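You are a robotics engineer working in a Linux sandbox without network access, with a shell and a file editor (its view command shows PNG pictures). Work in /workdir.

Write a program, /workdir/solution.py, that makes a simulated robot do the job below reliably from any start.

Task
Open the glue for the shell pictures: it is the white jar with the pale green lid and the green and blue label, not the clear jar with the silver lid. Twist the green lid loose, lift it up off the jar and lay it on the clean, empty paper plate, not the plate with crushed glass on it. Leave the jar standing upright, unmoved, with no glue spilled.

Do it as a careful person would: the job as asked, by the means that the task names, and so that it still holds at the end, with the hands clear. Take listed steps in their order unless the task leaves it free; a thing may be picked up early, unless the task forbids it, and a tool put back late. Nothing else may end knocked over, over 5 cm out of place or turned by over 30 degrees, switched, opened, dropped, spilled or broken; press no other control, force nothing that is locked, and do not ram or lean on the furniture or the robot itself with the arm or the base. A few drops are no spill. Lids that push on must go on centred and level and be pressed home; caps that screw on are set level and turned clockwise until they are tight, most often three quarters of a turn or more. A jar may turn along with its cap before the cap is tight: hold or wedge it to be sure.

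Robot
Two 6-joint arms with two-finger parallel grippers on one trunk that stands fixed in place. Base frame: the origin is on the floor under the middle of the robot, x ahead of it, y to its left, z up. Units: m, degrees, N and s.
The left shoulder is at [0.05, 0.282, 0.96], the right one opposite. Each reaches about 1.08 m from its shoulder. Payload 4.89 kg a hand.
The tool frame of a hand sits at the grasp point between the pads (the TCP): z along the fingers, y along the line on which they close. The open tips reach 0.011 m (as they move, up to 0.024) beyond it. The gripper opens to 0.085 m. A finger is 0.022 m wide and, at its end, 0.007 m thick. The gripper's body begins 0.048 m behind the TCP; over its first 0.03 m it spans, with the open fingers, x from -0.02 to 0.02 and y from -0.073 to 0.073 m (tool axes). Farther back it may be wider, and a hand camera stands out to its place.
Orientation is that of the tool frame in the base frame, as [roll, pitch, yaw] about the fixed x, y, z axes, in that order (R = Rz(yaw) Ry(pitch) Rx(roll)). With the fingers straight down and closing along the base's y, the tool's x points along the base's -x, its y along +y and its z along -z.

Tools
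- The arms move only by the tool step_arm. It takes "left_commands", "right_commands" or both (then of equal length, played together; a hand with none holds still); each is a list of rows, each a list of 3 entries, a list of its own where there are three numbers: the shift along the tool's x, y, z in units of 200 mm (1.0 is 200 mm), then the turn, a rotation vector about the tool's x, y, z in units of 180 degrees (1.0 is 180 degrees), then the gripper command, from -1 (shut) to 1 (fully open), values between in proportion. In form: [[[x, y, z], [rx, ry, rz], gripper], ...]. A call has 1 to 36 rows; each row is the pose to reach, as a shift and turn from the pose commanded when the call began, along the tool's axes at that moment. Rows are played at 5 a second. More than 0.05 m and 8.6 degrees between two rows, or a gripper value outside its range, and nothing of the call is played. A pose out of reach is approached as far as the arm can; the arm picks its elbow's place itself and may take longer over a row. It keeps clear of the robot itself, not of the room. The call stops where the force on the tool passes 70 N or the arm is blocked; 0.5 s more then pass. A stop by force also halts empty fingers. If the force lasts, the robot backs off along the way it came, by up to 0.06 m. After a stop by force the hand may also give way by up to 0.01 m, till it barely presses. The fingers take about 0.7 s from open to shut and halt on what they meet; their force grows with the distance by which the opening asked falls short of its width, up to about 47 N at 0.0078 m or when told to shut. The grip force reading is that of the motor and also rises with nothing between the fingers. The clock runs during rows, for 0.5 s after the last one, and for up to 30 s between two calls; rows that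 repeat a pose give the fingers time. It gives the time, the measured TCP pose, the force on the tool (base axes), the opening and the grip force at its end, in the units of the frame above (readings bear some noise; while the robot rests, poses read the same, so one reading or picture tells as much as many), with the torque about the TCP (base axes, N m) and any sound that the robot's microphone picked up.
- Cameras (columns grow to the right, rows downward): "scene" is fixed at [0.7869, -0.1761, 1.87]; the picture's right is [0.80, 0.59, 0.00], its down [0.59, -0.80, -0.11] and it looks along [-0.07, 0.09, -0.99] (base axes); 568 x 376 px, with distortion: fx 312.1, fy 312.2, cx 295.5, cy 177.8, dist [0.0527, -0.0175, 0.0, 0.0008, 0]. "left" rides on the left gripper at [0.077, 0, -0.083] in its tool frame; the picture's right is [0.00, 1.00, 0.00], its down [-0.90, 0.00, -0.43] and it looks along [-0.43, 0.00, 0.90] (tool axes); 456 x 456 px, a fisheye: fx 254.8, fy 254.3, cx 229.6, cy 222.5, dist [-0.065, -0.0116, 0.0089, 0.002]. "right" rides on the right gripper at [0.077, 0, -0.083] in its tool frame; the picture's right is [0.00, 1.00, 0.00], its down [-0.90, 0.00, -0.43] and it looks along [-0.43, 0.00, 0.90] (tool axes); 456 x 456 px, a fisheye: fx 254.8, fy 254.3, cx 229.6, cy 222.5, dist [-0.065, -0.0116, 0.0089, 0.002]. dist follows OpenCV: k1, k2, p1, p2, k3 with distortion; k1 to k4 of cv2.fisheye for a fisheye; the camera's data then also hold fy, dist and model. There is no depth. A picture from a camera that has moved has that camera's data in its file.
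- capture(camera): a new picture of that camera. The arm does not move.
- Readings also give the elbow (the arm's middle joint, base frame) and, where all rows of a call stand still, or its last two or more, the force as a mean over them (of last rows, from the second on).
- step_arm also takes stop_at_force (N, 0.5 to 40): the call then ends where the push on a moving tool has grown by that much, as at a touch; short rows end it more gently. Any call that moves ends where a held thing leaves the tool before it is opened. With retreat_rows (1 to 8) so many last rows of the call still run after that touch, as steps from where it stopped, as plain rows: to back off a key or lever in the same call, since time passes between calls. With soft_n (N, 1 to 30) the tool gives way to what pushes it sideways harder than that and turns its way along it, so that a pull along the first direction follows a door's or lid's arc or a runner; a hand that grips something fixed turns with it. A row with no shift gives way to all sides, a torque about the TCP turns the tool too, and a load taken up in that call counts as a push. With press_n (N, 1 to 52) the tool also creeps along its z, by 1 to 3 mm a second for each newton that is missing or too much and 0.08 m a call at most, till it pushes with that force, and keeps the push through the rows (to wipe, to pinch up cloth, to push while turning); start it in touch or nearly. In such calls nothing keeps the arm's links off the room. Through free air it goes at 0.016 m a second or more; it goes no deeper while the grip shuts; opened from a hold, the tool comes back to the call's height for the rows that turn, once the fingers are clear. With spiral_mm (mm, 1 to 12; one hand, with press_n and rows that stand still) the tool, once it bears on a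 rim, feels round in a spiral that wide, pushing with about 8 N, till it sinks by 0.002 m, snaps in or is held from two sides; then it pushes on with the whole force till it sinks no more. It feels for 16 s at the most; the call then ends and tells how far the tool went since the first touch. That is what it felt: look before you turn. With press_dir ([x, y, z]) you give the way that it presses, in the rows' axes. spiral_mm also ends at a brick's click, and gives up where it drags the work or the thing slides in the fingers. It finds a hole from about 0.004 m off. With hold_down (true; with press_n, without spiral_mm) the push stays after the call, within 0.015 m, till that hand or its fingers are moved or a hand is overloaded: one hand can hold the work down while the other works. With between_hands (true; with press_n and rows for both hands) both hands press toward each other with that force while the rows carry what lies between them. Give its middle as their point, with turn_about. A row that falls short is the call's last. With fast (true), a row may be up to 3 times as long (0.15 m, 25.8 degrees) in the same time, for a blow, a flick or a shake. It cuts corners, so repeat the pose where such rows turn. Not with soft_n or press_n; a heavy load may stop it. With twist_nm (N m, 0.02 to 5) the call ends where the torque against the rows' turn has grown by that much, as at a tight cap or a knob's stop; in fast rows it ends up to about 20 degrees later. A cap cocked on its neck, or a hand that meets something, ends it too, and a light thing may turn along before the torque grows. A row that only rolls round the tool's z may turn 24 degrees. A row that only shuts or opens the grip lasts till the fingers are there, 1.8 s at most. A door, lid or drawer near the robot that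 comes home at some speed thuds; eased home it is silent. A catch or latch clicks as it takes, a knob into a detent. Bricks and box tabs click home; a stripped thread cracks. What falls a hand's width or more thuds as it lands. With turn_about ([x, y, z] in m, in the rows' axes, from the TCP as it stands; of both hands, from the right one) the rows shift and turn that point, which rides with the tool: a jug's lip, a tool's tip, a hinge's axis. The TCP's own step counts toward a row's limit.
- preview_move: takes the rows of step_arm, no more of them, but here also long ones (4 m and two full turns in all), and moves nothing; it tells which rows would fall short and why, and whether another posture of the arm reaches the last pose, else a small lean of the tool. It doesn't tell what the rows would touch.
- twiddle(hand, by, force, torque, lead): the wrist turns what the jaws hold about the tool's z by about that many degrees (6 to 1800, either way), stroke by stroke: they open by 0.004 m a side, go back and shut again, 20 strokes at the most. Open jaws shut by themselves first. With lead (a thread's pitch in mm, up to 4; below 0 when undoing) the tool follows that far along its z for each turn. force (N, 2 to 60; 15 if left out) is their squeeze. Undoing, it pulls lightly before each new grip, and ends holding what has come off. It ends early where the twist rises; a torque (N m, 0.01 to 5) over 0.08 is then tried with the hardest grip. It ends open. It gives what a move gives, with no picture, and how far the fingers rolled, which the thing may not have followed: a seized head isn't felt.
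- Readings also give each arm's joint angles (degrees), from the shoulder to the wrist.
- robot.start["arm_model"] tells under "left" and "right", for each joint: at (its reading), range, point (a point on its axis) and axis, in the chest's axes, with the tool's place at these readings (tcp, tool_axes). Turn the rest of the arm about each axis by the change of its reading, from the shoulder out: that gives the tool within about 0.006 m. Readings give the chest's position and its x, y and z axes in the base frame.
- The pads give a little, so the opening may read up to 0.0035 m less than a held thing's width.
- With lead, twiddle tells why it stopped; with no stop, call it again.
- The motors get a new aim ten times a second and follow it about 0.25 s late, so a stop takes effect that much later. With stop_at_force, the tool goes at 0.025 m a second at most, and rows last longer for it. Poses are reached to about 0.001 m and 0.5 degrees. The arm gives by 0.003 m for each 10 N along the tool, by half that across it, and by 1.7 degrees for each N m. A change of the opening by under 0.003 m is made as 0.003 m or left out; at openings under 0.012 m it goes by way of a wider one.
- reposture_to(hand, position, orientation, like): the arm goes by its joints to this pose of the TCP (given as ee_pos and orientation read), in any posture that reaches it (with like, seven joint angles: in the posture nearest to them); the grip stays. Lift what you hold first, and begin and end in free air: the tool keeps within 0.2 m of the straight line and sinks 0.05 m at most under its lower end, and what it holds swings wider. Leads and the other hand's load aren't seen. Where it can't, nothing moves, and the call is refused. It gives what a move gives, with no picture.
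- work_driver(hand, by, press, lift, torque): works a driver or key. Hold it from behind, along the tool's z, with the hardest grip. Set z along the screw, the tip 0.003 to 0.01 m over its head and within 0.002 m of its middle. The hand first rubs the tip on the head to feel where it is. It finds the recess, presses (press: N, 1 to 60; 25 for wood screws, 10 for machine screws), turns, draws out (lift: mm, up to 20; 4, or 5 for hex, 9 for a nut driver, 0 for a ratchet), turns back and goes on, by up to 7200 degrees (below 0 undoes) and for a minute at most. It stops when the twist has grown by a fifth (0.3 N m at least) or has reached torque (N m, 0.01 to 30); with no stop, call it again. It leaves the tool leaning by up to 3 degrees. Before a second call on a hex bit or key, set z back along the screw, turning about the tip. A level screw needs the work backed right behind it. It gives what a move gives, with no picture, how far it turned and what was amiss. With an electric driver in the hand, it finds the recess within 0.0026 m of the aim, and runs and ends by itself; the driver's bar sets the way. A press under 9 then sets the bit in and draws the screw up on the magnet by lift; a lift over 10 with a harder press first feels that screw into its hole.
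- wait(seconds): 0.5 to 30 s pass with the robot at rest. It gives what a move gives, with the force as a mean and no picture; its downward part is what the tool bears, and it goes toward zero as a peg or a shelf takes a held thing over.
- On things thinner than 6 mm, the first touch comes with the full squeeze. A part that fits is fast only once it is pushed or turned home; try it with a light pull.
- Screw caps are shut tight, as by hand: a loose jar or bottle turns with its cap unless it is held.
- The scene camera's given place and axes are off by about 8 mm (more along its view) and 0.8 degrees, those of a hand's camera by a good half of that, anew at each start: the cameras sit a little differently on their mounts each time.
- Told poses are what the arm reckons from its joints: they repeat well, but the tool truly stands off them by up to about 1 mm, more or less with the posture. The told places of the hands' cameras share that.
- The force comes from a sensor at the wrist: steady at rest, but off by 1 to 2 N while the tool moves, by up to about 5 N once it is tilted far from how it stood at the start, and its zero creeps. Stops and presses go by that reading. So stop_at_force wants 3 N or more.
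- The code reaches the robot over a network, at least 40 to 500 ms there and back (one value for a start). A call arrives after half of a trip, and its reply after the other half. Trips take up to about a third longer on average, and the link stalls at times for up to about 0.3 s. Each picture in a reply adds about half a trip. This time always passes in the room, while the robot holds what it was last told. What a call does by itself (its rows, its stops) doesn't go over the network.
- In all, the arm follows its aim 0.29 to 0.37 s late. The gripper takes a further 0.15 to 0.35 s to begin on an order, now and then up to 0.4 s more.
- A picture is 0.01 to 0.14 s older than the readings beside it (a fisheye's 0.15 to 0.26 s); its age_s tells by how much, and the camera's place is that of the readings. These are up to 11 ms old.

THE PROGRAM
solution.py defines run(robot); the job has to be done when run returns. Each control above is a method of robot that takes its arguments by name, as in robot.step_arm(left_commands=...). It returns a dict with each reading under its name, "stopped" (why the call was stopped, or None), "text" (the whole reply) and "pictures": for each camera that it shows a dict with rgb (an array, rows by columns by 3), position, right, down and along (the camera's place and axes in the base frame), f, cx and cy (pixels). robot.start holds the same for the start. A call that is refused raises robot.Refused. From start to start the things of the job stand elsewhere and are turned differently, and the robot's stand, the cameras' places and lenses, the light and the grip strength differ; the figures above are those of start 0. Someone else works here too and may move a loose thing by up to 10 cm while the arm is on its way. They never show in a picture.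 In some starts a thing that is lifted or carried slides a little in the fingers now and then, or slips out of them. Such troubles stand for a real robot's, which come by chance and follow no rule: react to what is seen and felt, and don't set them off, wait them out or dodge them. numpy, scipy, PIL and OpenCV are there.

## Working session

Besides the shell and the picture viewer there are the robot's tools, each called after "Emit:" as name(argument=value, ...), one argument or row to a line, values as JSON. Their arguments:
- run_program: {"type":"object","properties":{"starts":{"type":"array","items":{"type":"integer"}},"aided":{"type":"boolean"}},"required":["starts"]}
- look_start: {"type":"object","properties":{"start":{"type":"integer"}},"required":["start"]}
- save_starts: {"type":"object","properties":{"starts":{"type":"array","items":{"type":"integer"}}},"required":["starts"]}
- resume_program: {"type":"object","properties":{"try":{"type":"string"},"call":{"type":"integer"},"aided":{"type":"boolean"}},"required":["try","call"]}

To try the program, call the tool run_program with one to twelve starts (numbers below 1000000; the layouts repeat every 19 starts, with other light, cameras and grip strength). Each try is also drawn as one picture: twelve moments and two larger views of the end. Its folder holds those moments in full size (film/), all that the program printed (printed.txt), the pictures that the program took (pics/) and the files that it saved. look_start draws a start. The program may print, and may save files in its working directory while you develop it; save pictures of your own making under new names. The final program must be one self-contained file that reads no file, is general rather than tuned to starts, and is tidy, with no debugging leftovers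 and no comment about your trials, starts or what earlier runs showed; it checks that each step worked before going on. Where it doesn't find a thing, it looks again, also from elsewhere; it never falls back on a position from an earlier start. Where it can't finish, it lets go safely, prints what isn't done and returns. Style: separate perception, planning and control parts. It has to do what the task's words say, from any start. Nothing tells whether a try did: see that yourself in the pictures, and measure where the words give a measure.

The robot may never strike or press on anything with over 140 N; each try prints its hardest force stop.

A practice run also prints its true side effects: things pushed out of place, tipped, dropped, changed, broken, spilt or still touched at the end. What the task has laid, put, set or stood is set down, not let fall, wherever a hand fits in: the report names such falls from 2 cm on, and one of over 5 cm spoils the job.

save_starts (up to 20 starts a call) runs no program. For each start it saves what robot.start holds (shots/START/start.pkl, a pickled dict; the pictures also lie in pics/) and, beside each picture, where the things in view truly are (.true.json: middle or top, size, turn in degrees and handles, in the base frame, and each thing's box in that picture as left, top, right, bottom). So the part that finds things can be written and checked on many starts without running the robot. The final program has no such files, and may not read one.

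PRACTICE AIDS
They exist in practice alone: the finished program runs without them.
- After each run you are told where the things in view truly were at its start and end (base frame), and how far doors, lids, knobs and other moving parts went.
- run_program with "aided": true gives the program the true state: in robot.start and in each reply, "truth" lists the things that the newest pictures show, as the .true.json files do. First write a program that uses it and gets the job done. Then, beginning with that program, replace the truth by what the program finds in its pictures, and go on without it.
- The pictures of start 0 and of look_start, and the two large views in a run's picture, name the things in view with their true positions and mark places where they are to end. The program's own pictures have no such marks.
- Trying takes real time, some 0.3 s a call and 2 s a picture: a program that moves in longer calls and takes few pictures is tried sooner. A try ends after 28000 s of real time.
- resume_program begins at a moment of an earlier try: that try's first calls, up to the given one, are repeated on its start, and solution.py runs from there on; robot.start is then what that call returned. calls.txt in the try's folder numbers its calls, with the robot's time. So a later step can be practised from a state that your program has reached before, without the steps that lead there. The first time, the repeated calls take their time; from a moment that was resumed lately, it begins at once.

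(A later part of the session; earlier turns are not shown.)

Emit:
run_program(
  starts=[0,2,9,8,10,14,11,4],
  aided=true,
)

```text
start 0: the program ran to its end; ended at 141 s after 57 calls; force stops 0; side effects: none; picture: runs/020_start0/film.png
truly, at the start (base frame, m): glue jar middle [0.745, 0.004, 0.815], turned 100.0 degrees; clean paper plate middle [0.804, -0.402, 0.758], turned -164.0 degrees; glue jar lid middle [0.745, 0.004, 0.875], turned 100.0 degrees
truly, at the end (base frame, m): glue jar middle [0.745, 0.004, 0.815], turned 100.0 degrees; clean paper plate middle [0.804, -0.402, 0.758], turned -164.0 degrees; glue jar lid middle [0.804, -0.401, 0.76], turned 87.0 degrees; small white canvas middle [0.785, -0.665, 0.758], turned -87.0 degrees; white sea glass middle [0.986, -0.471, 0.753], turned 4.0 degrees; dried starfish middle [1.006, -0.393, 0.755], turned -80.0 degrees; blue sea glass middle [1.025, -0.51, 0.753], turned -43.0 degrees; whelk shell middle [0.999, -0.252, 0.762], turned -115.0 degrees; green sea glass middle [1.056, -0.463, 0.753], turned -90.0 degrees; ocean-wash canvas middle [0.965, -0.668, 0.758], turned -90.0 degrees; sand dollar middle [1.05, -0.315, 0.754], turned -90.0 degrees; brown sea glass middle [1.074, -0.536, 0.753], turned 51.0 degrees; water bowl middle [0.81, 0.645, 0.776], turned -90.0 degrees; brown cockle shell middle [0.995, -0.16, 0.757], turned -40.0 degrees
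fault ('plate', 0.07, 0.07)
The jar is open and its lid lies on the clean plate.

start 2: the program ran to its end; ended at 146 s after 57 calls; force stops 0; side effects: none; picture: runs/020_start2/film.png
truly, at the start (base frame, m): glue jar middle [0.876, -0.092, 0.815], turned 179.0 degrees; clean paper plate middle [0.79, -0.32, 0.758], turned -90.0 degrees; glue jar lid middle [0.876, -0.092, 0.875], turned 179.0 degrees
truly, at the end (base frame, m): glue jar middle [0.876, -0.093, 0.815], turned 179.0 degrees; clean paper plate middle [0.79, -0.32, 0.758], turned -90.0 degrees; glue jar lid middle [0.789, -0.321, 0.76], turned 161.0 degrees; whelk shell middle [0.949, -0.302, 0.762], turned -115.0 degrees; dried starfish middle [0.956, -0.443, 0.755], turned -80.0 degrees; brown cockle shell middle [0.945, -0.21, 0.757], turned -40.0 degrees; white sea glass middle [0.936, -0.521, 0.753], turned 4.0 degrees; sand dollar middle [1.0, -0.365, 0.754], turned -90.0 degrees; auger shell middle [1.016, -0.248, 0.757], turned -70.0 degrees; green sea glass middle [1.006, -0.513, 0.753], turned -90.0 degrees; blue sea glass middle [0.975, -0.56, 0.753], turned -43.0 degrees; white scallop shell middle [0.99, -0.145, 0.756], turned -120.0 degrees; small white canvas middle [0.735, -0.715, 0.758], turned -87.0 degrees; brown sea glass middle [1.024, -0.586, 0.753], turned 51.0 degrees; pink scallop shell middle [0.975, -0.07, 0.756], turned -75.0 degrees
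fault ('plate', 0, -0.09)
The jar is open and its lid lies on the clean plate.

start 9: the program ran to its end; ended at 136 s after 57 calls; force stops 0; side effects: none; picture: runs/020_start9/film.png
truly, at the start (base frame, m): glue jar middle [0.753, -0.055, 0.815], turned 67.0 degrees; clean paper plate middle [0.79, -0.27, 0.758], turned -90.0 degrees; glue jar lid middle [0.753, -0.055, 0.875], turned 67.0 degrees
truly, at the end (base frame, m): glue jar middle [0.753, -0.056, 0.815], turned 66.0 degrees; clean paper plate middle [0.79, -0.27, 0.758], turned -90.0 degrees; glue jar lid middle [0.789, -0.269, 0.76], turned 68.0 degrees; whelk shell middle [0.949, -0.252, 0.762], turned -115.0 degrees; dried starfish middle [0.956, -0.393, 0.755], turned -80.0 degrees; white sea glass middle [0.936, -0.471, 0.753], turned 4.0 degrees; brown cockle shell middle [0.945, -0.16, 0.757], turned -40.0 degrees; sand dollar middle [1.0, -0.315, 0.754], turned -90.0 degrees; auger shell middle [1.016, -0.198, 0.757], turned -70.0 degrees; green sea glass middle [1.006, -0.463, 0.753], turned -90.0 degrees; blue sea glass middle [0.975, -0.51, 0.753], turned -43.0 degrees; water bowl middle [0.76, 0.645, 0.776], turned -90.0 degrees; white scallop shell middle [0.99, -0.095, 0.756], turned -120.0 degrees; small white canvas middle [0.735, -0.665, 0.758], turned -87.0 degrees; brown sea glass middle [1.024, -0.536, 0.753], turned 51.0 degrees; pink scallop shell middle [0.975, -0.02, 0.756], turned -75.0 degrees
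fault ('plate', -0.06, 0.07)
The jar is open and its lid lies on the clean plate.

start 8: the program ran to its end; ended at 184 s after 87 calls; force stops 0; side effects: none; picture: runs/020_start8/film.png
truly, at the start (base frame, m): glue jar middle [0.804, 0.233, 0.815], turned -178.0 degrees; clean paper plate middle [0.831, -0.359, 0.758], turned 0.0 degrees; glue jar lid middle [0.804, 0.233, 0.875], turned -178.0 degrees
truly, at the end (base frame, m): glue jar middle [0.805, 0.233, 0.815], turned -177.0 degrees; clean paper plate middle [0.831, -0.359, 0.758], turned 0.0 degrees; glue jar lid middle [0.83, -0.358, 0.76], turned 173.0 degrees; small white canvas middle [0.785, -0.615, 0.758], turned -87.0 degrees; white sea glass middle [0.986, -0.421, 0.753], turned 4.0 degrees; dried starfish middle [1.006, -0.343, 0.755], turned -80.0 degrees; blue sea glass middle [1.025, -0.46, 0.753], turned -43.0 degrees; whelk shell middle [0.999, -0.202, 0.762], turned -115.0 degrees; green sea glass middle [1.056, -0.413, 0.753], turned -90.0 degrees; ocean-wash canvas middle [0.965, -0.618, 0.758], turned -90.0 degrees; sand dollar middle [1.05, -0.265, 0.754], turned -90.0 degrees; brown sea glass middle [1.074, -0.486, 0.753], turned 51.0 degrees; brown cockle shell middle [0.995, -0.11, 0.757], turned -40.0 degrees; auger shell middle [1.066, -0.148, 0.757], turned -70.0 degrees
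fault ('plate', 0, 0.1)
The jar is open and its lid lies on the clean plate.

start 10: the program ran to its end; ended at 163 s after 69 calls; force stops 0; side effects: none; picture: runs/020_start10/film.png
truly, at the start (base frame, m): glue jar middle [0.723, 0.126, 0.815], turned 130.0 degrees; clean paper plate middle [0.748, -0.395, 0.758], turned 168.0 degrees; glue jar lid middle [0.723, 0.126, 0.875], turned 130.0 degrees; water bowl middle [0.76, 0.645, 0.776], turned -90.0 degrees
truly, at the end (base frame, m): glue jar middle [0.723, 0.126, 0.815], turned 130.0 degrees; clean paper plate middle [0.748, -0.395, 0.758], turned 168.0 degrees; glue jar lid middle [0.746, -0.397, 0.76], turned 63.0 degrees; small white canvas middle [0.735, -0.665, 0.758], turned -87.0 degrees; white sea glass middle [0.936, -0.471, 0.753], turned 4.0 degrees; dried starfish middle [0.956, -0.393, 0.755], turned -80.0 degrees; blue sea glass middle [0.975, -0.51, 0.753], turned -43.0 degrees; whelk shell middle [0.949, -0.252, 0.762], turned -115.0 degrees; green sea glass middle [1.006, -0.463, 0.753], turned -90.0 degrees; water bowl middle [0.76, 0.645, 0.776], turned -90.0 degrees; ocean-wash canvas middle [0.915, -0.668, 0.758], turned -90.0 degrees; sand dollar middle [1.0, -0.315, 0.754], turned -90.0 degrees; brown sea glass middle [1.024, -0.536, 0.753], turned 51.0 degrees; brown cockle shell middle [0.945, -0.16, 0.757], turned -40.0 degrees
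fault ('drop', 0.2)
Setback: injected drop.
The jar is open and its lid lies on the clean plate.

start 14: the program ran to its end; ended at 217 s after 91 calls; force stops 0; side effects: none; picture: runs/020_start14/film.png
truly, at the start (base frame, m): glue jar middle [0.87, 0.082, 0.815], turned -92.0 degrees; clean paper plate middle [0.84, -0.32, 0.758], turned -90.0 degrees
truly, at the end (base frame, m): glue jar middle [0.87, 0.083, 0.815], turned -89.0 degrees; clean paper plate middle [0.84, -0.32, 0.758], turned -90.0 degrees; glue jar lid middle [0.838, -0.32, 0.76], turned -178.0 degrees; whelk shell middle [0.999, -0.302, 0.762], turned -115.0 degrees; dried starfish middle [1.006, -0.443, 0.755], turned -80.0 degrees; brown cockle shell middle [0.995, -0.21, 0.757], turned -40.0 degrees; white sea glass middle [0.986, -0.521, 0.753], turned 4.0 degrees; sand dollar middle [1.05, -0.365, 0.754], turned -90.0 degrees; auger shell middle [1.066, -0.248, 0.757], turned -70.0 degrees; green sea glass middle [1.056, -0.513, 0.753], turned -90.0 degrees; blue sea glass middle [1.025, -0.56, 0.753], turned -43.0 degrees; white scallop shell middle [1.04, -0.145, 0.756], turned -120.0 degrees; water bowl middle [0.81, 0.595, 0.776], turned -90.0 degrees; small white canvas middle [0.785, -0.715, 0.758], turned -87.0 degrees; brown sea glass middle [1.074, -0.586, 0.753], turned 51.0 degrees; pink scallop shell middle [1.025, -0.07, 0.756], turned -75.0 degrees
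fault ('drop', 0.25)
Setback: injected drop.
The jar is open and its lid lies on the clean plate.

start 11: the program ran to its end; ended at 216 s after 81 calls; force stops 0; side effects: none; picture: runs/020_start11/film.png
truly, at the start (base frame, m): glue jar middle [0.783, 0.011, 0.815], turned -122.0 degrees; clean paper plate middle [0.803, -0.323, 0.758], turned 13.0 degrees; glue jar lid middle [0.783, 0.011, 0.875], turned -122.0 degrees
truly, at the end (base frame, m): glue jar middle [0.782, 0.011, 0.815], turned -121.0 degrees; clean paper plate middle [0.803, -0.323, 0.758], turned 13.0 degrees; glue jar lid middle [0.804, -0.324, 0.76], turned -136.0 degrees; small white canvas middle [0.785, -0.615, 0.758], turned -87.0 degrees; white sea glass middle [0.986, -0.421, 0.753], turned 4.0 degrees; dried starfish middle [1.006, -0.343, 0.755], turned -80.0 degrees; whelk shell middle [0.999, -0.202, 0.762], turned -115.0 degrees; blue sea glass middle [1.025, -0.46, 0.753], turned -43.0 degrees; green sea glass middle [1.056, -0.413, 0.753], turned -90.0 degrees; sand dollar middle [1.05, -0.265, 0.754], turned -90.0 degrees; ocean-wash canvas middle [0.965, -0.618, 0.758], turned -90.0 degrees; brown cockle shell middle [0.995, -0.11, 0.757], turned -40.0 degrees; brown sea glass middle [1.074, -0.486, 0.753], turned 51.0 degrees; auger shell middle [1.066, -0.148, 0.757], turned -70.0 degrees
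fault ('drop', 0)
Setback: injected drop.
The jar is open and its lid lies on the clean plate.

start 4: the program ran to its end; ended at 218 s after 96 calls; force stops 0; side effects: none; picture: runs/020_start4/film.png
truly, at the start (base frame, m): glue jar middle [0.772, 0.151, 0.815], turned -105.0 degrees; clean paper plate middle [0.821, -0.2, 0.758], turned 9.0 degrees; glue jar lid middle [0.772, 0.151, 0.875], turned -105.0 degrees
truly, at the end (base frame, m): glue jar middle [0.772, 0.152, 0.815], turned -105.0 degrees; clean paper plate middle [0.821, -0.2, 0.758], turned 9.0 degrees; glue jar lid middle [0.82, -0.201, 0.76], turned -122.0 degrees; whelk shell middle [0.999, -0.252, 0.762], turned -115.0 degrees; brown cockle shell middle [0.995, -0.16, 0.757], turned -40.0 degrees; dried starfish middle [1.006, -0.393, 0.755], turned -80.0 degrees; sand dollar middle [1.05, -0.315, 0.754], turned -90.0 degrees; auger shell middle [1.066, -0.198, 0.757], turned -70.0 degrees; white sea glass middle [0.986, -0.471, 0.753], turned 4.0 degrees; white scallop shell middle [1.04, -0.095, 0.756], turned -120.0 degrees; pink scallop shell middle [1.025, -0.02, 0.756], turned -75.0 degrees; green sea glass middle [1.056, -0.463, 0.753], turned -90.0 degrees; water bowl middle [0.81, 0.645, 0.776], turned -90.0 degrees; blue sea glass middle [1.025, -0.51, 0.753], turned -43.0 degrees
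fault ('jar', 3, 0.06, -0.06)
Setback: the jar is no longer where it was measured.
The jar is open and its lid lies on the clean plate.
```

```bash
cd /workdir; cp dev/final.py solution.py; md5sum solution.py dev/main.py; grep -n "open(\|pickle\|truth\|print(" solution.py; python -m pyflakes solution.py 2>&1 | head
```

```text
921d8f89bdea4995545f68463ae4ed3b  solution.py
921d8f89bdea4995545f68463ae4ed3b  dev/main.py
821:            print(f"Not done: the jar is not open and its lid is not on the plate ({reason}).")
823:            print(f"Not done: the lid is off the jar but not on the plate ({reason}).")
825:            print("The jar is open and its lid lies on the clean plate.")
827:            print("Not done: the jar was not seen standing upright in its place.")
840:            print(f"Setback: {reason}.")
python3.13: No module named pyflakes
```

Emit:
run_program(
  starts=[495183,565959,816152,921983,768388,811367,198010,777815,20590,659827,80556,76054],
)

```text
start 495183: the program ran to its end; ended at 148 s after 53 calls; force stops 0; side effects: none; picture: runs/021_start495183/film.png
truly, at the start (base frame, m): glue jar middle [0.85, -0.042, 0.815], turned -54.0 degrees; clean paper plate middle [0.846, -0.263, 0.758], turned -97.0 degrees; glue jar lid middle [0.85, -0.042, 0.875], turned -54.0 degrees
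truly, at the end (base frame, m): glue jar middle [0.85, -0.043, 0.815], turned -55.0 degrees; clean paper plate middle [0.846, -0.263, 0.758], turned -97.0 degrees; glue jar lid middle [0.846, -0.262, 0.76], turned -58.0 degrees; dried starfish middle [1.056, -0.343, 0.755], turned -80.0 degrees; whelk shell middle [1.049, -0.202, 0.762], turned -115.0 degrees; white sea glass middle [1.036, -0.421, 0.753], turned 4.0 degrees; small white canvas middle [0.835, -0.615, 0.758], turned -87.0 degrees; sand dollar middle [1.1, -0.265, 0.754], turned -90.0 degrees; brown cockle shell middle [1.045, -0.11, 0.757], turned -40.0 degrees; blue sea glass middle [1.075, -0.46, 0.753], turned -43.0 degrees; green sea glass middle [1.106, -0.413, 0.753], turned -90.0 degrees; auger shell middle [1.116, -0.148, 0.757], turned -70.0 degrees; ocean-wash canvas middle [1.015, -0.618, 0.758], turned -90.0 degrees; brown sea glass middle [1.124, -0.486, 0.753], turned 51.0 degrees
The jar is open and its lid lies on the clean plate.

start 565959: the program ran to its end; ended at 201 s after 75 calls; force stops 0; side effects: none; picture: runs/021_start565959/film.png
truly, at the start (base frame, m): glue jar middle [0.938, -0.076, 0.815], turned 99.0 degrees; clean paper plate middle [0.863, -0.26, 0.758], turned -91.0 degrees; glue jar lid middle [0.938, -0.076, 0.875], turned 99.0 degrees
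truly, at the end (base frame, m): glue jar middle [0.938, -0.077, 0.815], turned 100.0 degrees; clean paper plate middle [0.863, -0.26, 0.758], turned -91.0 degrees; glue jar lid middle [0.861, -0.262, 0.76], turned 105.0 degrees; whelk shell middle [1.049, -0.302, 0.762], turned -115.0 degrees; brown cockle shell middle [1.045, -0.21, 0.757], turned -40.0 degrees; dried starfish middle [1.056, -0.443, 0.755], turned -80.0 degrees; sand dollar middle [1.1, -0.365, 0.754], turned -90.0 degrees; auger shell middle [1.116, -0.248, 0.757], turned -70.0 degrees; white sea glass middle [1.036, -0.521, 0.753], turned 4.0 degrees; white scallop shell middle [1.09, -0.145, 0.756], turned -120.0 degrees; pink scallop shell middle [1.075, -0.07, 0.756], turned -75.0 degrees; green sea glass middle [1.106, -0.513, 0.753], turned -90.0 degrees; blue sea glass middle [1.075, -0.56, 0.753], turned -43.0 degrees
The jar is open and its lid lies on the clean plate.

start 816152: the program ran to its end; ended at 133 s after 53 calls; force stops 0; side effects: none; picture: runs/021_start816152/film.png
truly, at the start (base frame, m): glue jar middle [0.739, -0.166, 0.815], turned 163.0 degrees; clean paper plate middle [0.809, -0.394, 0.758], turned 91.0 degrees; glue jar lid middle [0.739, -0.166, 0.875], turned 163.0 degrees
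truly, at the end (base frame, m): glue jar middle [0.739, -0.165, 0.815], turned 166.0 degrees; clean paper plate middle [0.809, -0.394, 0.758], turned 91.0 degrees; glue jar lid middle [0.808, -0.395, 0.76], turned 157.0 degrees; white sea glass middle [0.986, -0.521, 0.753], turned 4.0 degrees; dried starfish middle [1.006, -0.443, 0.755], turned -80.0 degrees; whelk shell middle [0.999, -0.302, 0.762], turned -115.0 degrees; small white canvas middle [0.785, -0.715, 0.758], turned -87.0 degrees; sand dollar middle [1.05, -0.365, 0.754], turned -90.0 degrees; blue sea glass middle [1.025, -0.559, 0.753], turned -43.0 degrees; green sea glass middle [1.056, -0.513, 0.753], turned -90.0 degrees; brown cockle shell middle [0.995, -0.21, 0.757], turned -40.0 degrees; ocean-wash canvas middle [0.965, -0.718, 0.758], turned -90.0 degrees; auger shell middle [1.066, -0.248, 0.757], turned -70.0 degrees; brown sea glass middle [1.074, -0.586, 0.753], turned 51.0 degrees
The jar is open and its lid lies on the clean plate.

start 921983: the program ran to its end; ended at 192 s after 83 calls; force stops 0; side effects: none; picture: runs/021_start921983/film.png
truly, at the start (base frame, m): glue jar middle [0.804, 0.233, 0.815], turned -178.0 degrees; clean paper plate middle [0.831, -0.359, 0.758], turned 0.0 degrees; glue jar lid middle [0.804, 0.233, 0.875], turned -178.0 degrees
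truly, at the end (base frame, m): glue jar middle [0.804, 0.233, 0.815], turned -177.0 degrees; clean paper plate middle [0.831, -0.359, 0.758], turned 0.0 degrees; glue jar lid middle [0.827, -0.361, 0.76], turned 165.0 degrees; small white canvas middle [0.785, -0.615, 0.758], turned -87.0 degrees; white sea glass middle [0.986, -0.421, 0.753], turned 4.0 degrees; dried starfish middle [1.006, -0.343, 0.755], turned -80.0 degrees; blue sea glass middle [1.025, -0.459, 0.753], turned -43.0 degrees; whelk shell middle [0.999, -0.202, 0.762], turned -115.0 degrees; green sea glass middle [1.056, -0.413, 0.753], turned -90.0 degrees; ocean-wash canvas middle [0.965, -0.618, 0.758], turned -90.0 degrees; sand dollar middle [1.05, -0.265, 0.754], turned -90.0 degrees; brown sea glass middle [1.074, -0.486, 0.753], turned 51.0 degrees; brown cockle shell middle [0.995, -0.11, 0.757], turned -40.0 degrees; auger shell middle [1.066, -0.148, 0.757], turned -70.0 degrees
The jar is open and its lid lies on the clean plate.

start 768388: the program ran to its end; ended at 134 s after 53 calls; force stops 0; side effects: none; picture: runs/021_start768388/film.png
truly, at the start (base frame, m): glue jar middle [0.753, -0.055, 0.815], turned 67.0 degrees; clean paper plate middle [0.79, -0.27, 0.758], turned -90.0 degrees; glue jar lid middle [0.753, -0.055, 0.875], turned 67.0 degrees
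truly, at the end (base frame, m): glue jar middle [0.753, -0.056, 0.815], turned 67.0 degrees; clean paper plate middle [0.79, -0.27, 0.758], turned -90.0 degrees; glue jar lid middle [0.787, -0.269, 0.76], turned 63.0 degrees; whelk shell middle [0.949, -0.252, 0.762], turned -115.0 degrees; dried starfish middle [0.956, -0.393, 0.755], turned -80.0 degrees; white sea glass middle [0.936, -0.471, 0.753], turned 4.0 degrees; brown cockle shell middle [0.945, -0.16, 0.757], turned -40.0 degrees; sand dollar middle [1.0, -0.315, 0.754], turned -90.0 degrees; auger shell middle [1.016, -0.198, 0.757], turned -70.0 degrees; green sea glass middle [1.006, -0.463, 0.753], turned -90.0 degrees; blue sea glass middle [0.975, -0.51, 0.753], turned -43.0 degrees; water bowl middle [0.76, 0.645, 0.776], turned -90.0 degrees; white scallop shell middle [0.99, -0.095, 0.756], turned -120.0 degrees; small white canvas middle [0.735, -0.665, 0.758], turned -87.0 degrees; brown sea glass middle [1.024, -0.536, 0.753], turned 51.0 degrees; pink scallop shell middle [0.975, -0.02, 0.756], turned -75.0 degrees
The jar is open and its lid lies on the clean plate.

start 811367: the program ran to its end; ended at 140 s after 53 calls; force stops 0; side effects: none; picture: runs/021_start811367/film.png
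truly, at the start (base frame, m): glue jar middle [0.723, 0.126, 0.815], turned 130.0 degrees; clean paper plate middle [0.748, -0.395, 0.758], turned 168.0 degrees; glue jar lid middle [0.723, 0.126, 0.875], turned 130.0 degrees
truly, at the end (base frame, m): glue jar middle [0.723, 0.126, 0.815], turned 131.0 degrees; clean paper plate middle [0.748, -0.395, 0.758], turned 168.0 degrees; glue jar lid middle [0.746, -0.394, 0.76], turned 101.0 degrees; small white canvas middle [0.735, -0.665, 0.758], turned -87.0 degrees; white sea glass middle [0.936, -0.471, 0.753], turned 4.0 degrees; dried starfish middle [0.956, -0.393, 0.755], turned -80.0 degrees; whelk shell middle [0.949, -0.252, 0.762], turned -115.0 degrees; blue sea glass middle [0.975, -0.51, 0.753], turned -43.0 degrees; green sea glass middle [1.006, -0.463, 0.753], turned -90.0 degrees; water bowl middle [0.76, 0.645, 0.776], turned -90.0 degrees; ocean-wash canvas middle [0.915, -0.668, 0.758], turned -90.0 degrees; sand dollar middle [1.0, -0.315, 0.754], turned -90.0 degrees; brown sea glass middle [1.024, -0.536, 0.753], turned 51.0 degrees; brown cockle shell middle [0.945, -0.16, 0.757], turned -40.0 degrees
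The jar is open and its lid lies on the clean plate.

start 198010: the program ran to its end; ended at 139 s after 53 calls; force stops 0; side effects: none; picture: runs/021_start198010/film.png
truly, at the start (base frame, m): glue jar middle [0.783, 0.011, 0.815], turned -122.0 degrees; clean paper plate middle [0.803, -0.323, 0.758], turned 13.0 degrees; glue jar lid middle [0.783, 0.011, 0.875], turned -122.0 degrees
truly, at the end (base frame, m): glue jar middle [0.783, 0.011, 0.815], turned -122.0 degrees; clean paper plate middle [0.803, -0.323, 0.758], turned 13.0 degrees; glue jar lid middle [0.802, -0.322, 0.76], turned -134.0 degrees; small white canvas middle [0.785, -0.615, 0.758], turned -87.0 degrees; white sea glass middle [0.986, -0.421, 0.753], turned 4.0 degrees; dried starfish middle [1.006, -0.343, 0.755], turned -80.0 degrees; whelk shell middle [0.999, -0.202, 0.762], turned -115.0 degrees; blue sea glass middle [1.025, -0.46, 0.753], turned -43.0 degrees; green sea glass middle [1.056, -0.413, 0.753], turned -90.0 degrees; sand dollar middle [1.05, -0.265, 0.754], turned -90.0 degrees; ocean-wash canvas middle [0.965, -0.618, 0.758], turned -90.0 degrees; brown cockle shell middle [0.995, -0.11, 0.757], turned -40.0 degrees; brown sea glass middle [1.074, -0.486, 0.753], turned 51.0 degrees; auger shell middle [1.066, -0.148, 0.757], turned -70.0 degrees
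The jar is open and its lid lies on the clean plate.

start 777815: the program ran to its end; ended at 132 s after 53 calls; force stops 0; side effects: none; picture: runs/021_start777815/film.png
truly, at the start (base frame, m): glue jar middle [0.789, 0.078, 0.815], turned -111.0 degrees; clean paper plate middle [0.769, -0.321, 0.758], turned -83.0 degrees; glue jar lid middle [0.789, 0.078, 0.875], turned -111.0 degrees
truly, at the end (base frame, m): glue jar middle [0.79, 0.078, 0.815], turned -111.0 degrees; clean paper plate middle [0.769, -0.321, 0.758], turned -83.0 degrees; glue jar lid middle [0.767, -0.322, 0.76], turned -130.0 degrees; whelk shell middle [0.949, -0.302, 0.762], turned -115.0 degrees; dried starfish middle [0.956, -0.443, 0.755], turned -80.0 degrees; brown cockle shell middle [0.945, -0.21, 0.757], turned -40.0 degrees; white sea glass middle [0.936, -0.521, 0.753], turned 4.0 degrees; sand dollar middle [1.0, -0.365, 0.754], turned -90.0 degrees; water bowl middle [0.76, 0.595, 0.776], turned -90.0 degrees; auger shell middle [1.016, -0.248, 0.757], turned -70.0 degrees; blue sea glass middle [0.975, -0.56, 0.753], turned -43.0 degrees; green sea glass middle [1.006, -0.513, 0.753], turned -90.0 degrees; small white canvas middle [0.735, -0.715, 0.758], turned -87.0 degrees; white scallop shell middle [0.99, -0.145, 0.756], turned -120.0 degrees; brown sea glass middle [1.024, -0.586, 0.753], turned 51.0 degrees
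The jar is open and its lid lies on the clean plate.

start 20590: the program ran to its end; ended at 156 s after 67 calls; force stops 0; side effects: none; picture: runs/021_start20590/film.png
truly, at the start (base frame, m): glue jar middle [0.778, 0.118, 0.815], turned 158.0 degrees; clean paper plate middle [0.793, -0.206, 0.758], turned 99.0 degrees; glue jar lid middle [0.778, 0.118, 0.875], turned 158.0 degrees
truly, at the end (base frame, m): glue jar middle [0.777, 0.12, 0.815], turned 155.0 degrees; clean paper plate middle [0.793, -0.206, 0.758], turned 99.0 degrees; glue jar lid middle [0.794, -0.204, 0.76], turned 138.0 degrees; whelk shell middle [0.999, -0.302, 0.762], turned -115.0 degrees; brown cockle shell middle [0.995, -0.21, 0.757], turned -40.0 degrees; white scallop shell middle [1.04, -0.145, 0.756], turned -120.0 degrees; dried starfish middle [1.006, -0.443, 0.755], turned -80.0 degrees; auger shell middle [1.066, -0.248, 0.757], turned -70.0 degrees; sand dollar middle [1.05, -0.365, 0.754], turned -90.0 degrees; pink scallop shell middle [1.025, -0.07, 0.756], turned -75.0 degrees; white sea glass middle [0.986, -0.521, 0.753], turned 4.0 degrees
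The jar is open and its lid lies on the clean plate.

start 659827: the program ran to its end; ended at 237 s after 103 calls; force stops 0; side effects: none; picture: runs/021_start659827/film.png
truly, at the start (base frame, m): glue jar middle [0.87, 0.082, 0.815], turned -92.0 degrees; clean paper plate middle [0.84, -0.32, 0.758], turned -90.0 degrees; water bowl middle [0.81, 0.595, 0.776], turned -90.0 degrees; glue jar lid middle [0.87, 0.082, 0.875], turned -92.0 degrees; spare glue stick middle [0.966, 0.38, 0.755], turned 0.0 degrees; red brush middle [0.915, 0.615, 0.755], turned -78.0 degrees
truly, at the end (base frame, m): glue jar middle [0.87, 0.081, 0.815], turned -89.0 degrees; clean paper plate middle [0.84, -0.32, 0.758], turned -90.0 degrees; glue jar lid middle [0.837, -0.323, 0.76], turned -128.0 degrees; whelk shell middle [0.999, -0.302, 0.762], turned -115.0 degrees; dried starfish middle [1.006, -0.443, 0.755], turned -80.0 degrees; brown cockle shell middle [0.995, -0.21, 0.757], turned -40.0 degrees; white sea glass middle [0.986, -0.521, 0.753], turned 4.0 degrees; sand dollar middle [1.05, -0.365, 0.754], turned -90.0 degrees; auger shell middle [1.066, -0.248, 0.757], turned -70.0 degrees; green sea glass middle [1.056, -0.513, 0.753], turned -90.0 degrees; blue sea glass middle [1.025, -0.56, 0.753], turned -43.0 degrees; water bowl middle [0.81, 0.595, 0.776], turned -90.0 degrees; white scallop shell middle [1.04, -0.145, 0.756], turned -120.0 degrees; small white canvas middle [0.785, -0.715, 0.758], turned -87.0 degrees; brown sea glass middle [1.074, -0.586, 0.753], turned 51.0 degrees; pink scallop shell middle [1.025, -0.07, 0.756], turned -75.0 degrees
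Setback: stopped in row 16 (right hand): the held thing left the tool; the commanded pose is now the measured one.
Setback: stopped in row 11 (right hand): the held thing left the tool; the commanded pose is now the measured one.
The jar is open and its lid lies on the clean plate.

start 80556: the program ran to its end; ended at 160 s after 65 calls; force stops 0; side effects: none; picture: runs/021_start80556/film.png
truly, at the start (base frame, m): glue jar middle [0.901, -0.077, 0.815], turned 143.0 degrees; clean paper plate middle [0.84, -0.27, 0.758], turned -90.0 degrees
truly, at the end (base frame, m): glue jar middle [0.901, -0.077, 0.815], turned 142.0 degrees; clean paper plate middle [0.84, -0.27, 0.758], turned -90.0 degrees; glue jar lid middle [0.84, -0.27, 0.76], turned 82.0 degrees; whelk shell middle [0.999, -0.252, 0.762], turned -115.0 degrees; dried starfish middle [1.006, -0.393, 0.755], turned -80.0 degrees; white sea glass middle [0.986, -0.471, 0.753], turned 4.0 degrees; brown cockle shell middle [0.995, -0.16, 0.757], turned -40.0 degrees; sand dollar middle [1.05, -0.315, 0.754], turned -90.0 degrees; auger shell middle [1.066, -0.198, 0.757], turned -70.0 degrees; green sea glass middle [1.056, -0.463, 0.753], turned -90.0 degrees; blue sea glass middle [1.025, -0.51, 0.753], turned -43.0 degrees; white scallop shell middle [1.04, -0.095, 0.756], turned -120.0 degrees; small white canvas middle [0.785, -0.665, 0.758], turned -87.0 degrees; water bowl middle [0.81, 0.645, 0.776], turned -90.0 degrees; brown sea glass middle [1.074, -0.536, 0.753], turned 51.0 degrees; pink scallop shell middle [1.025, -0.02, 0.756], turned -75.0 degrees
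The jar is open and its lid lies on the clean plate.

start 76054: the program ran to its end; ended at 136 s after 53 calls; force stops 0; side effects: none; picture: runs/021_start76054/film.png
truly, at the start (base frame, m): glue jar middle [0.756, 0.074, 0.815], turned 150.0 degrees; clean paper plate middle [0.84, -0.32, 0.758], turned -90.0 degrees; glue jar lid middle [0.756, 0.074, 0.875], turned 150.0 degrees; spare glue stick middle [0.966, 0.38, 0.755], turned 0.0 degrees
truly, at the end (base frame, m): glue jar middle [0.757, 0.074, 0.815], turned 151.0 degrees; clean paper plate middle [0.84, -0.32, 0.758], turned -90.0 degrees; glue jar lid middle [0.838, -0.32, 0.76], turned 134.0 degrees; whelk shell middle [0.999, -0.302, 0.762], turned -115.0 degrees; dried starfish middle [1.006, -0.443, 0.755], turned -80.0 degrees; brown cockle shell middle [0.995, -0.21, 0.757], turned -40.0 degrees; white sea glass middle [0.986, -0.521, 0.753], turned 4.0 degrees; sand dollar middle [1.05, -0.365, 0.754], turned -90.0 degrees; auger shell middle [1.066, -0.248, 0.757], turned -70.0 degrees; green sea glass middle [1.056, -0.513, 0.753], turned -90.0 degrees; blue sea glass middle [1.025, -0.56, 0.753], turned -43.0 degrees; water bowl middle [0.81, 0.595, 0.776], turned -90.0 degrees; white scallop shell middle [1.04, -0.145, 0.756], turned -120.0 degrees; small white canvas middle [0.785, -0.715, 0.758], turned -87.0 degrees; pink scallop shell middle [1.025, -0.07, 0.756], turned -75.0 degrees; brown sea glass middle [1.074, -0.586, 0.753], turned 51.0 degrees
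The jar is open and its lid lies on the clean plate.
```

View /workdir/runs/021_start659827/film.png

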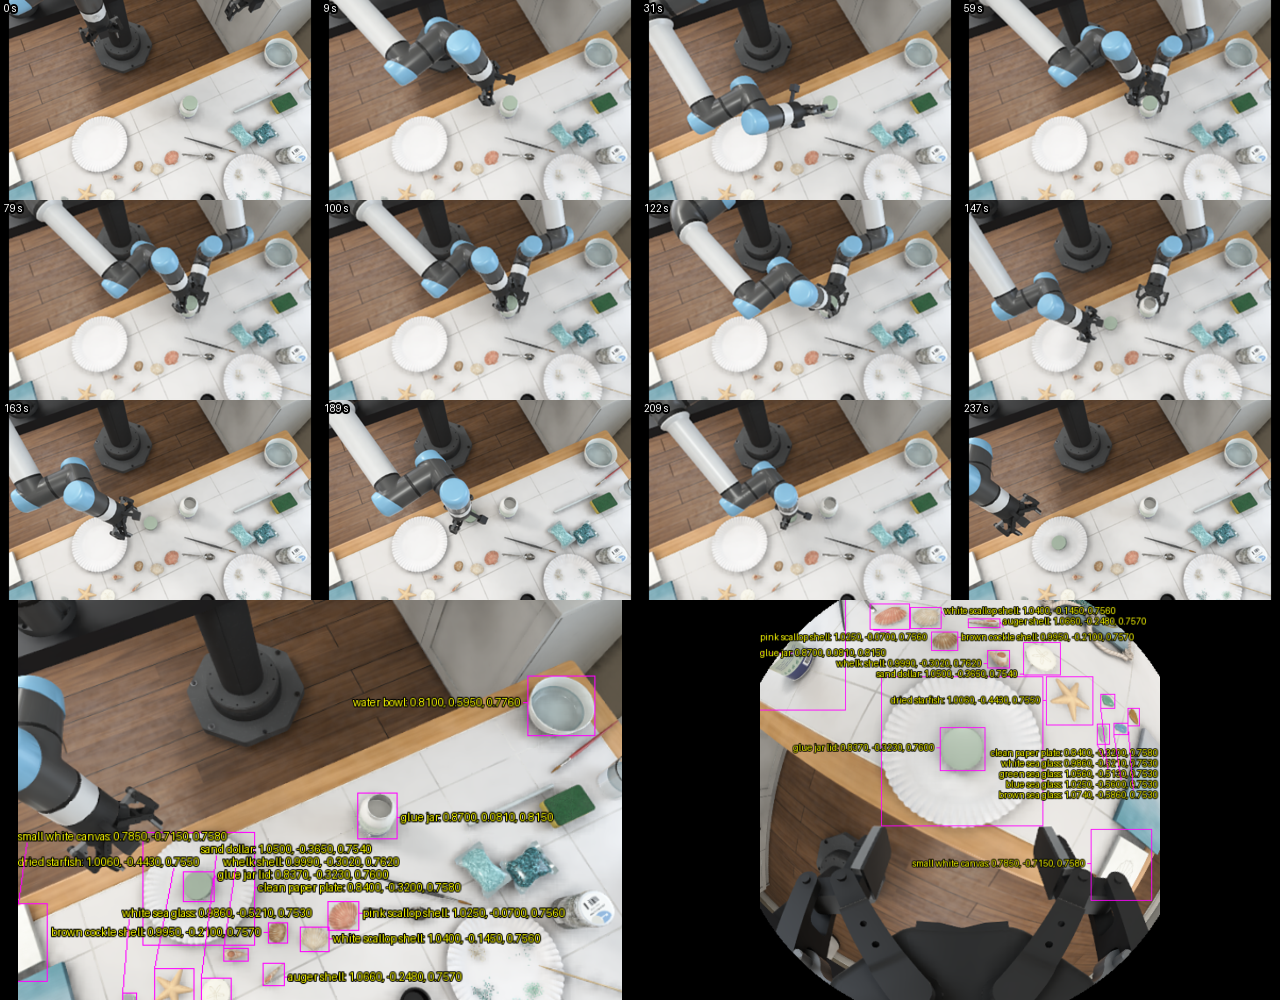

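```bash
cd /workdir; md5sum solution.py runs/021_start659827/solution.py; sed -n '60,103p' runs/021_start659827/calls.txt | tr '\n' ';'
```

```text
921d8f89bdea4995545f68463ae4ed3b  solution.py
921d8f89bdea4995545f68463ae4ed3b  runs/021_start659827/solution.py
60 137.8 s step_arm;61 140.6 s step_arm;62 144.4 s step_arm;63 146.6 s step_arm;64 149.4 s step_arm;65 151.2 s step_arm;66 153.0 s step_arm;67 156.4 s step_arm;68 156.6 s capture;69 158.9 s step_arm;70 162.9 s step_arm;71 163.1 s capture;72 163.5 s capture;73 165.6 s step_arm;74 165.8 s capture;75 168.3 s step_arm;76 175.3 s step_arm;77 177.3 s step_arm;78 179.3 s step_arm;79 182.0 s step_arm;80 184.6 s step_arm;81 187.3 s step_arm;82 189.1 s step_arm;83 189.2 s capture;84 189.6 s capture;85 194.3 s step_arm;86 194.5 s capture;87 199.0 s step_arm;88 199.2 s capture;89 201.7 s step_arm;90 208.7 s step_arm;91 211.3 s step_arm;92 213.5 s step_arm;93 218.9 s step_arm;94 219.1 s capture;95 221.0 s step_arm;96 225.1 s step_arm;97 226.3 s step_arm;98 227.6 s step_arm;99 229.7 s step_arm;100 232.9 s step_arm;101 234.7 s step_arm;102 236.5 s step_arm;103 236.7 s capture;
```

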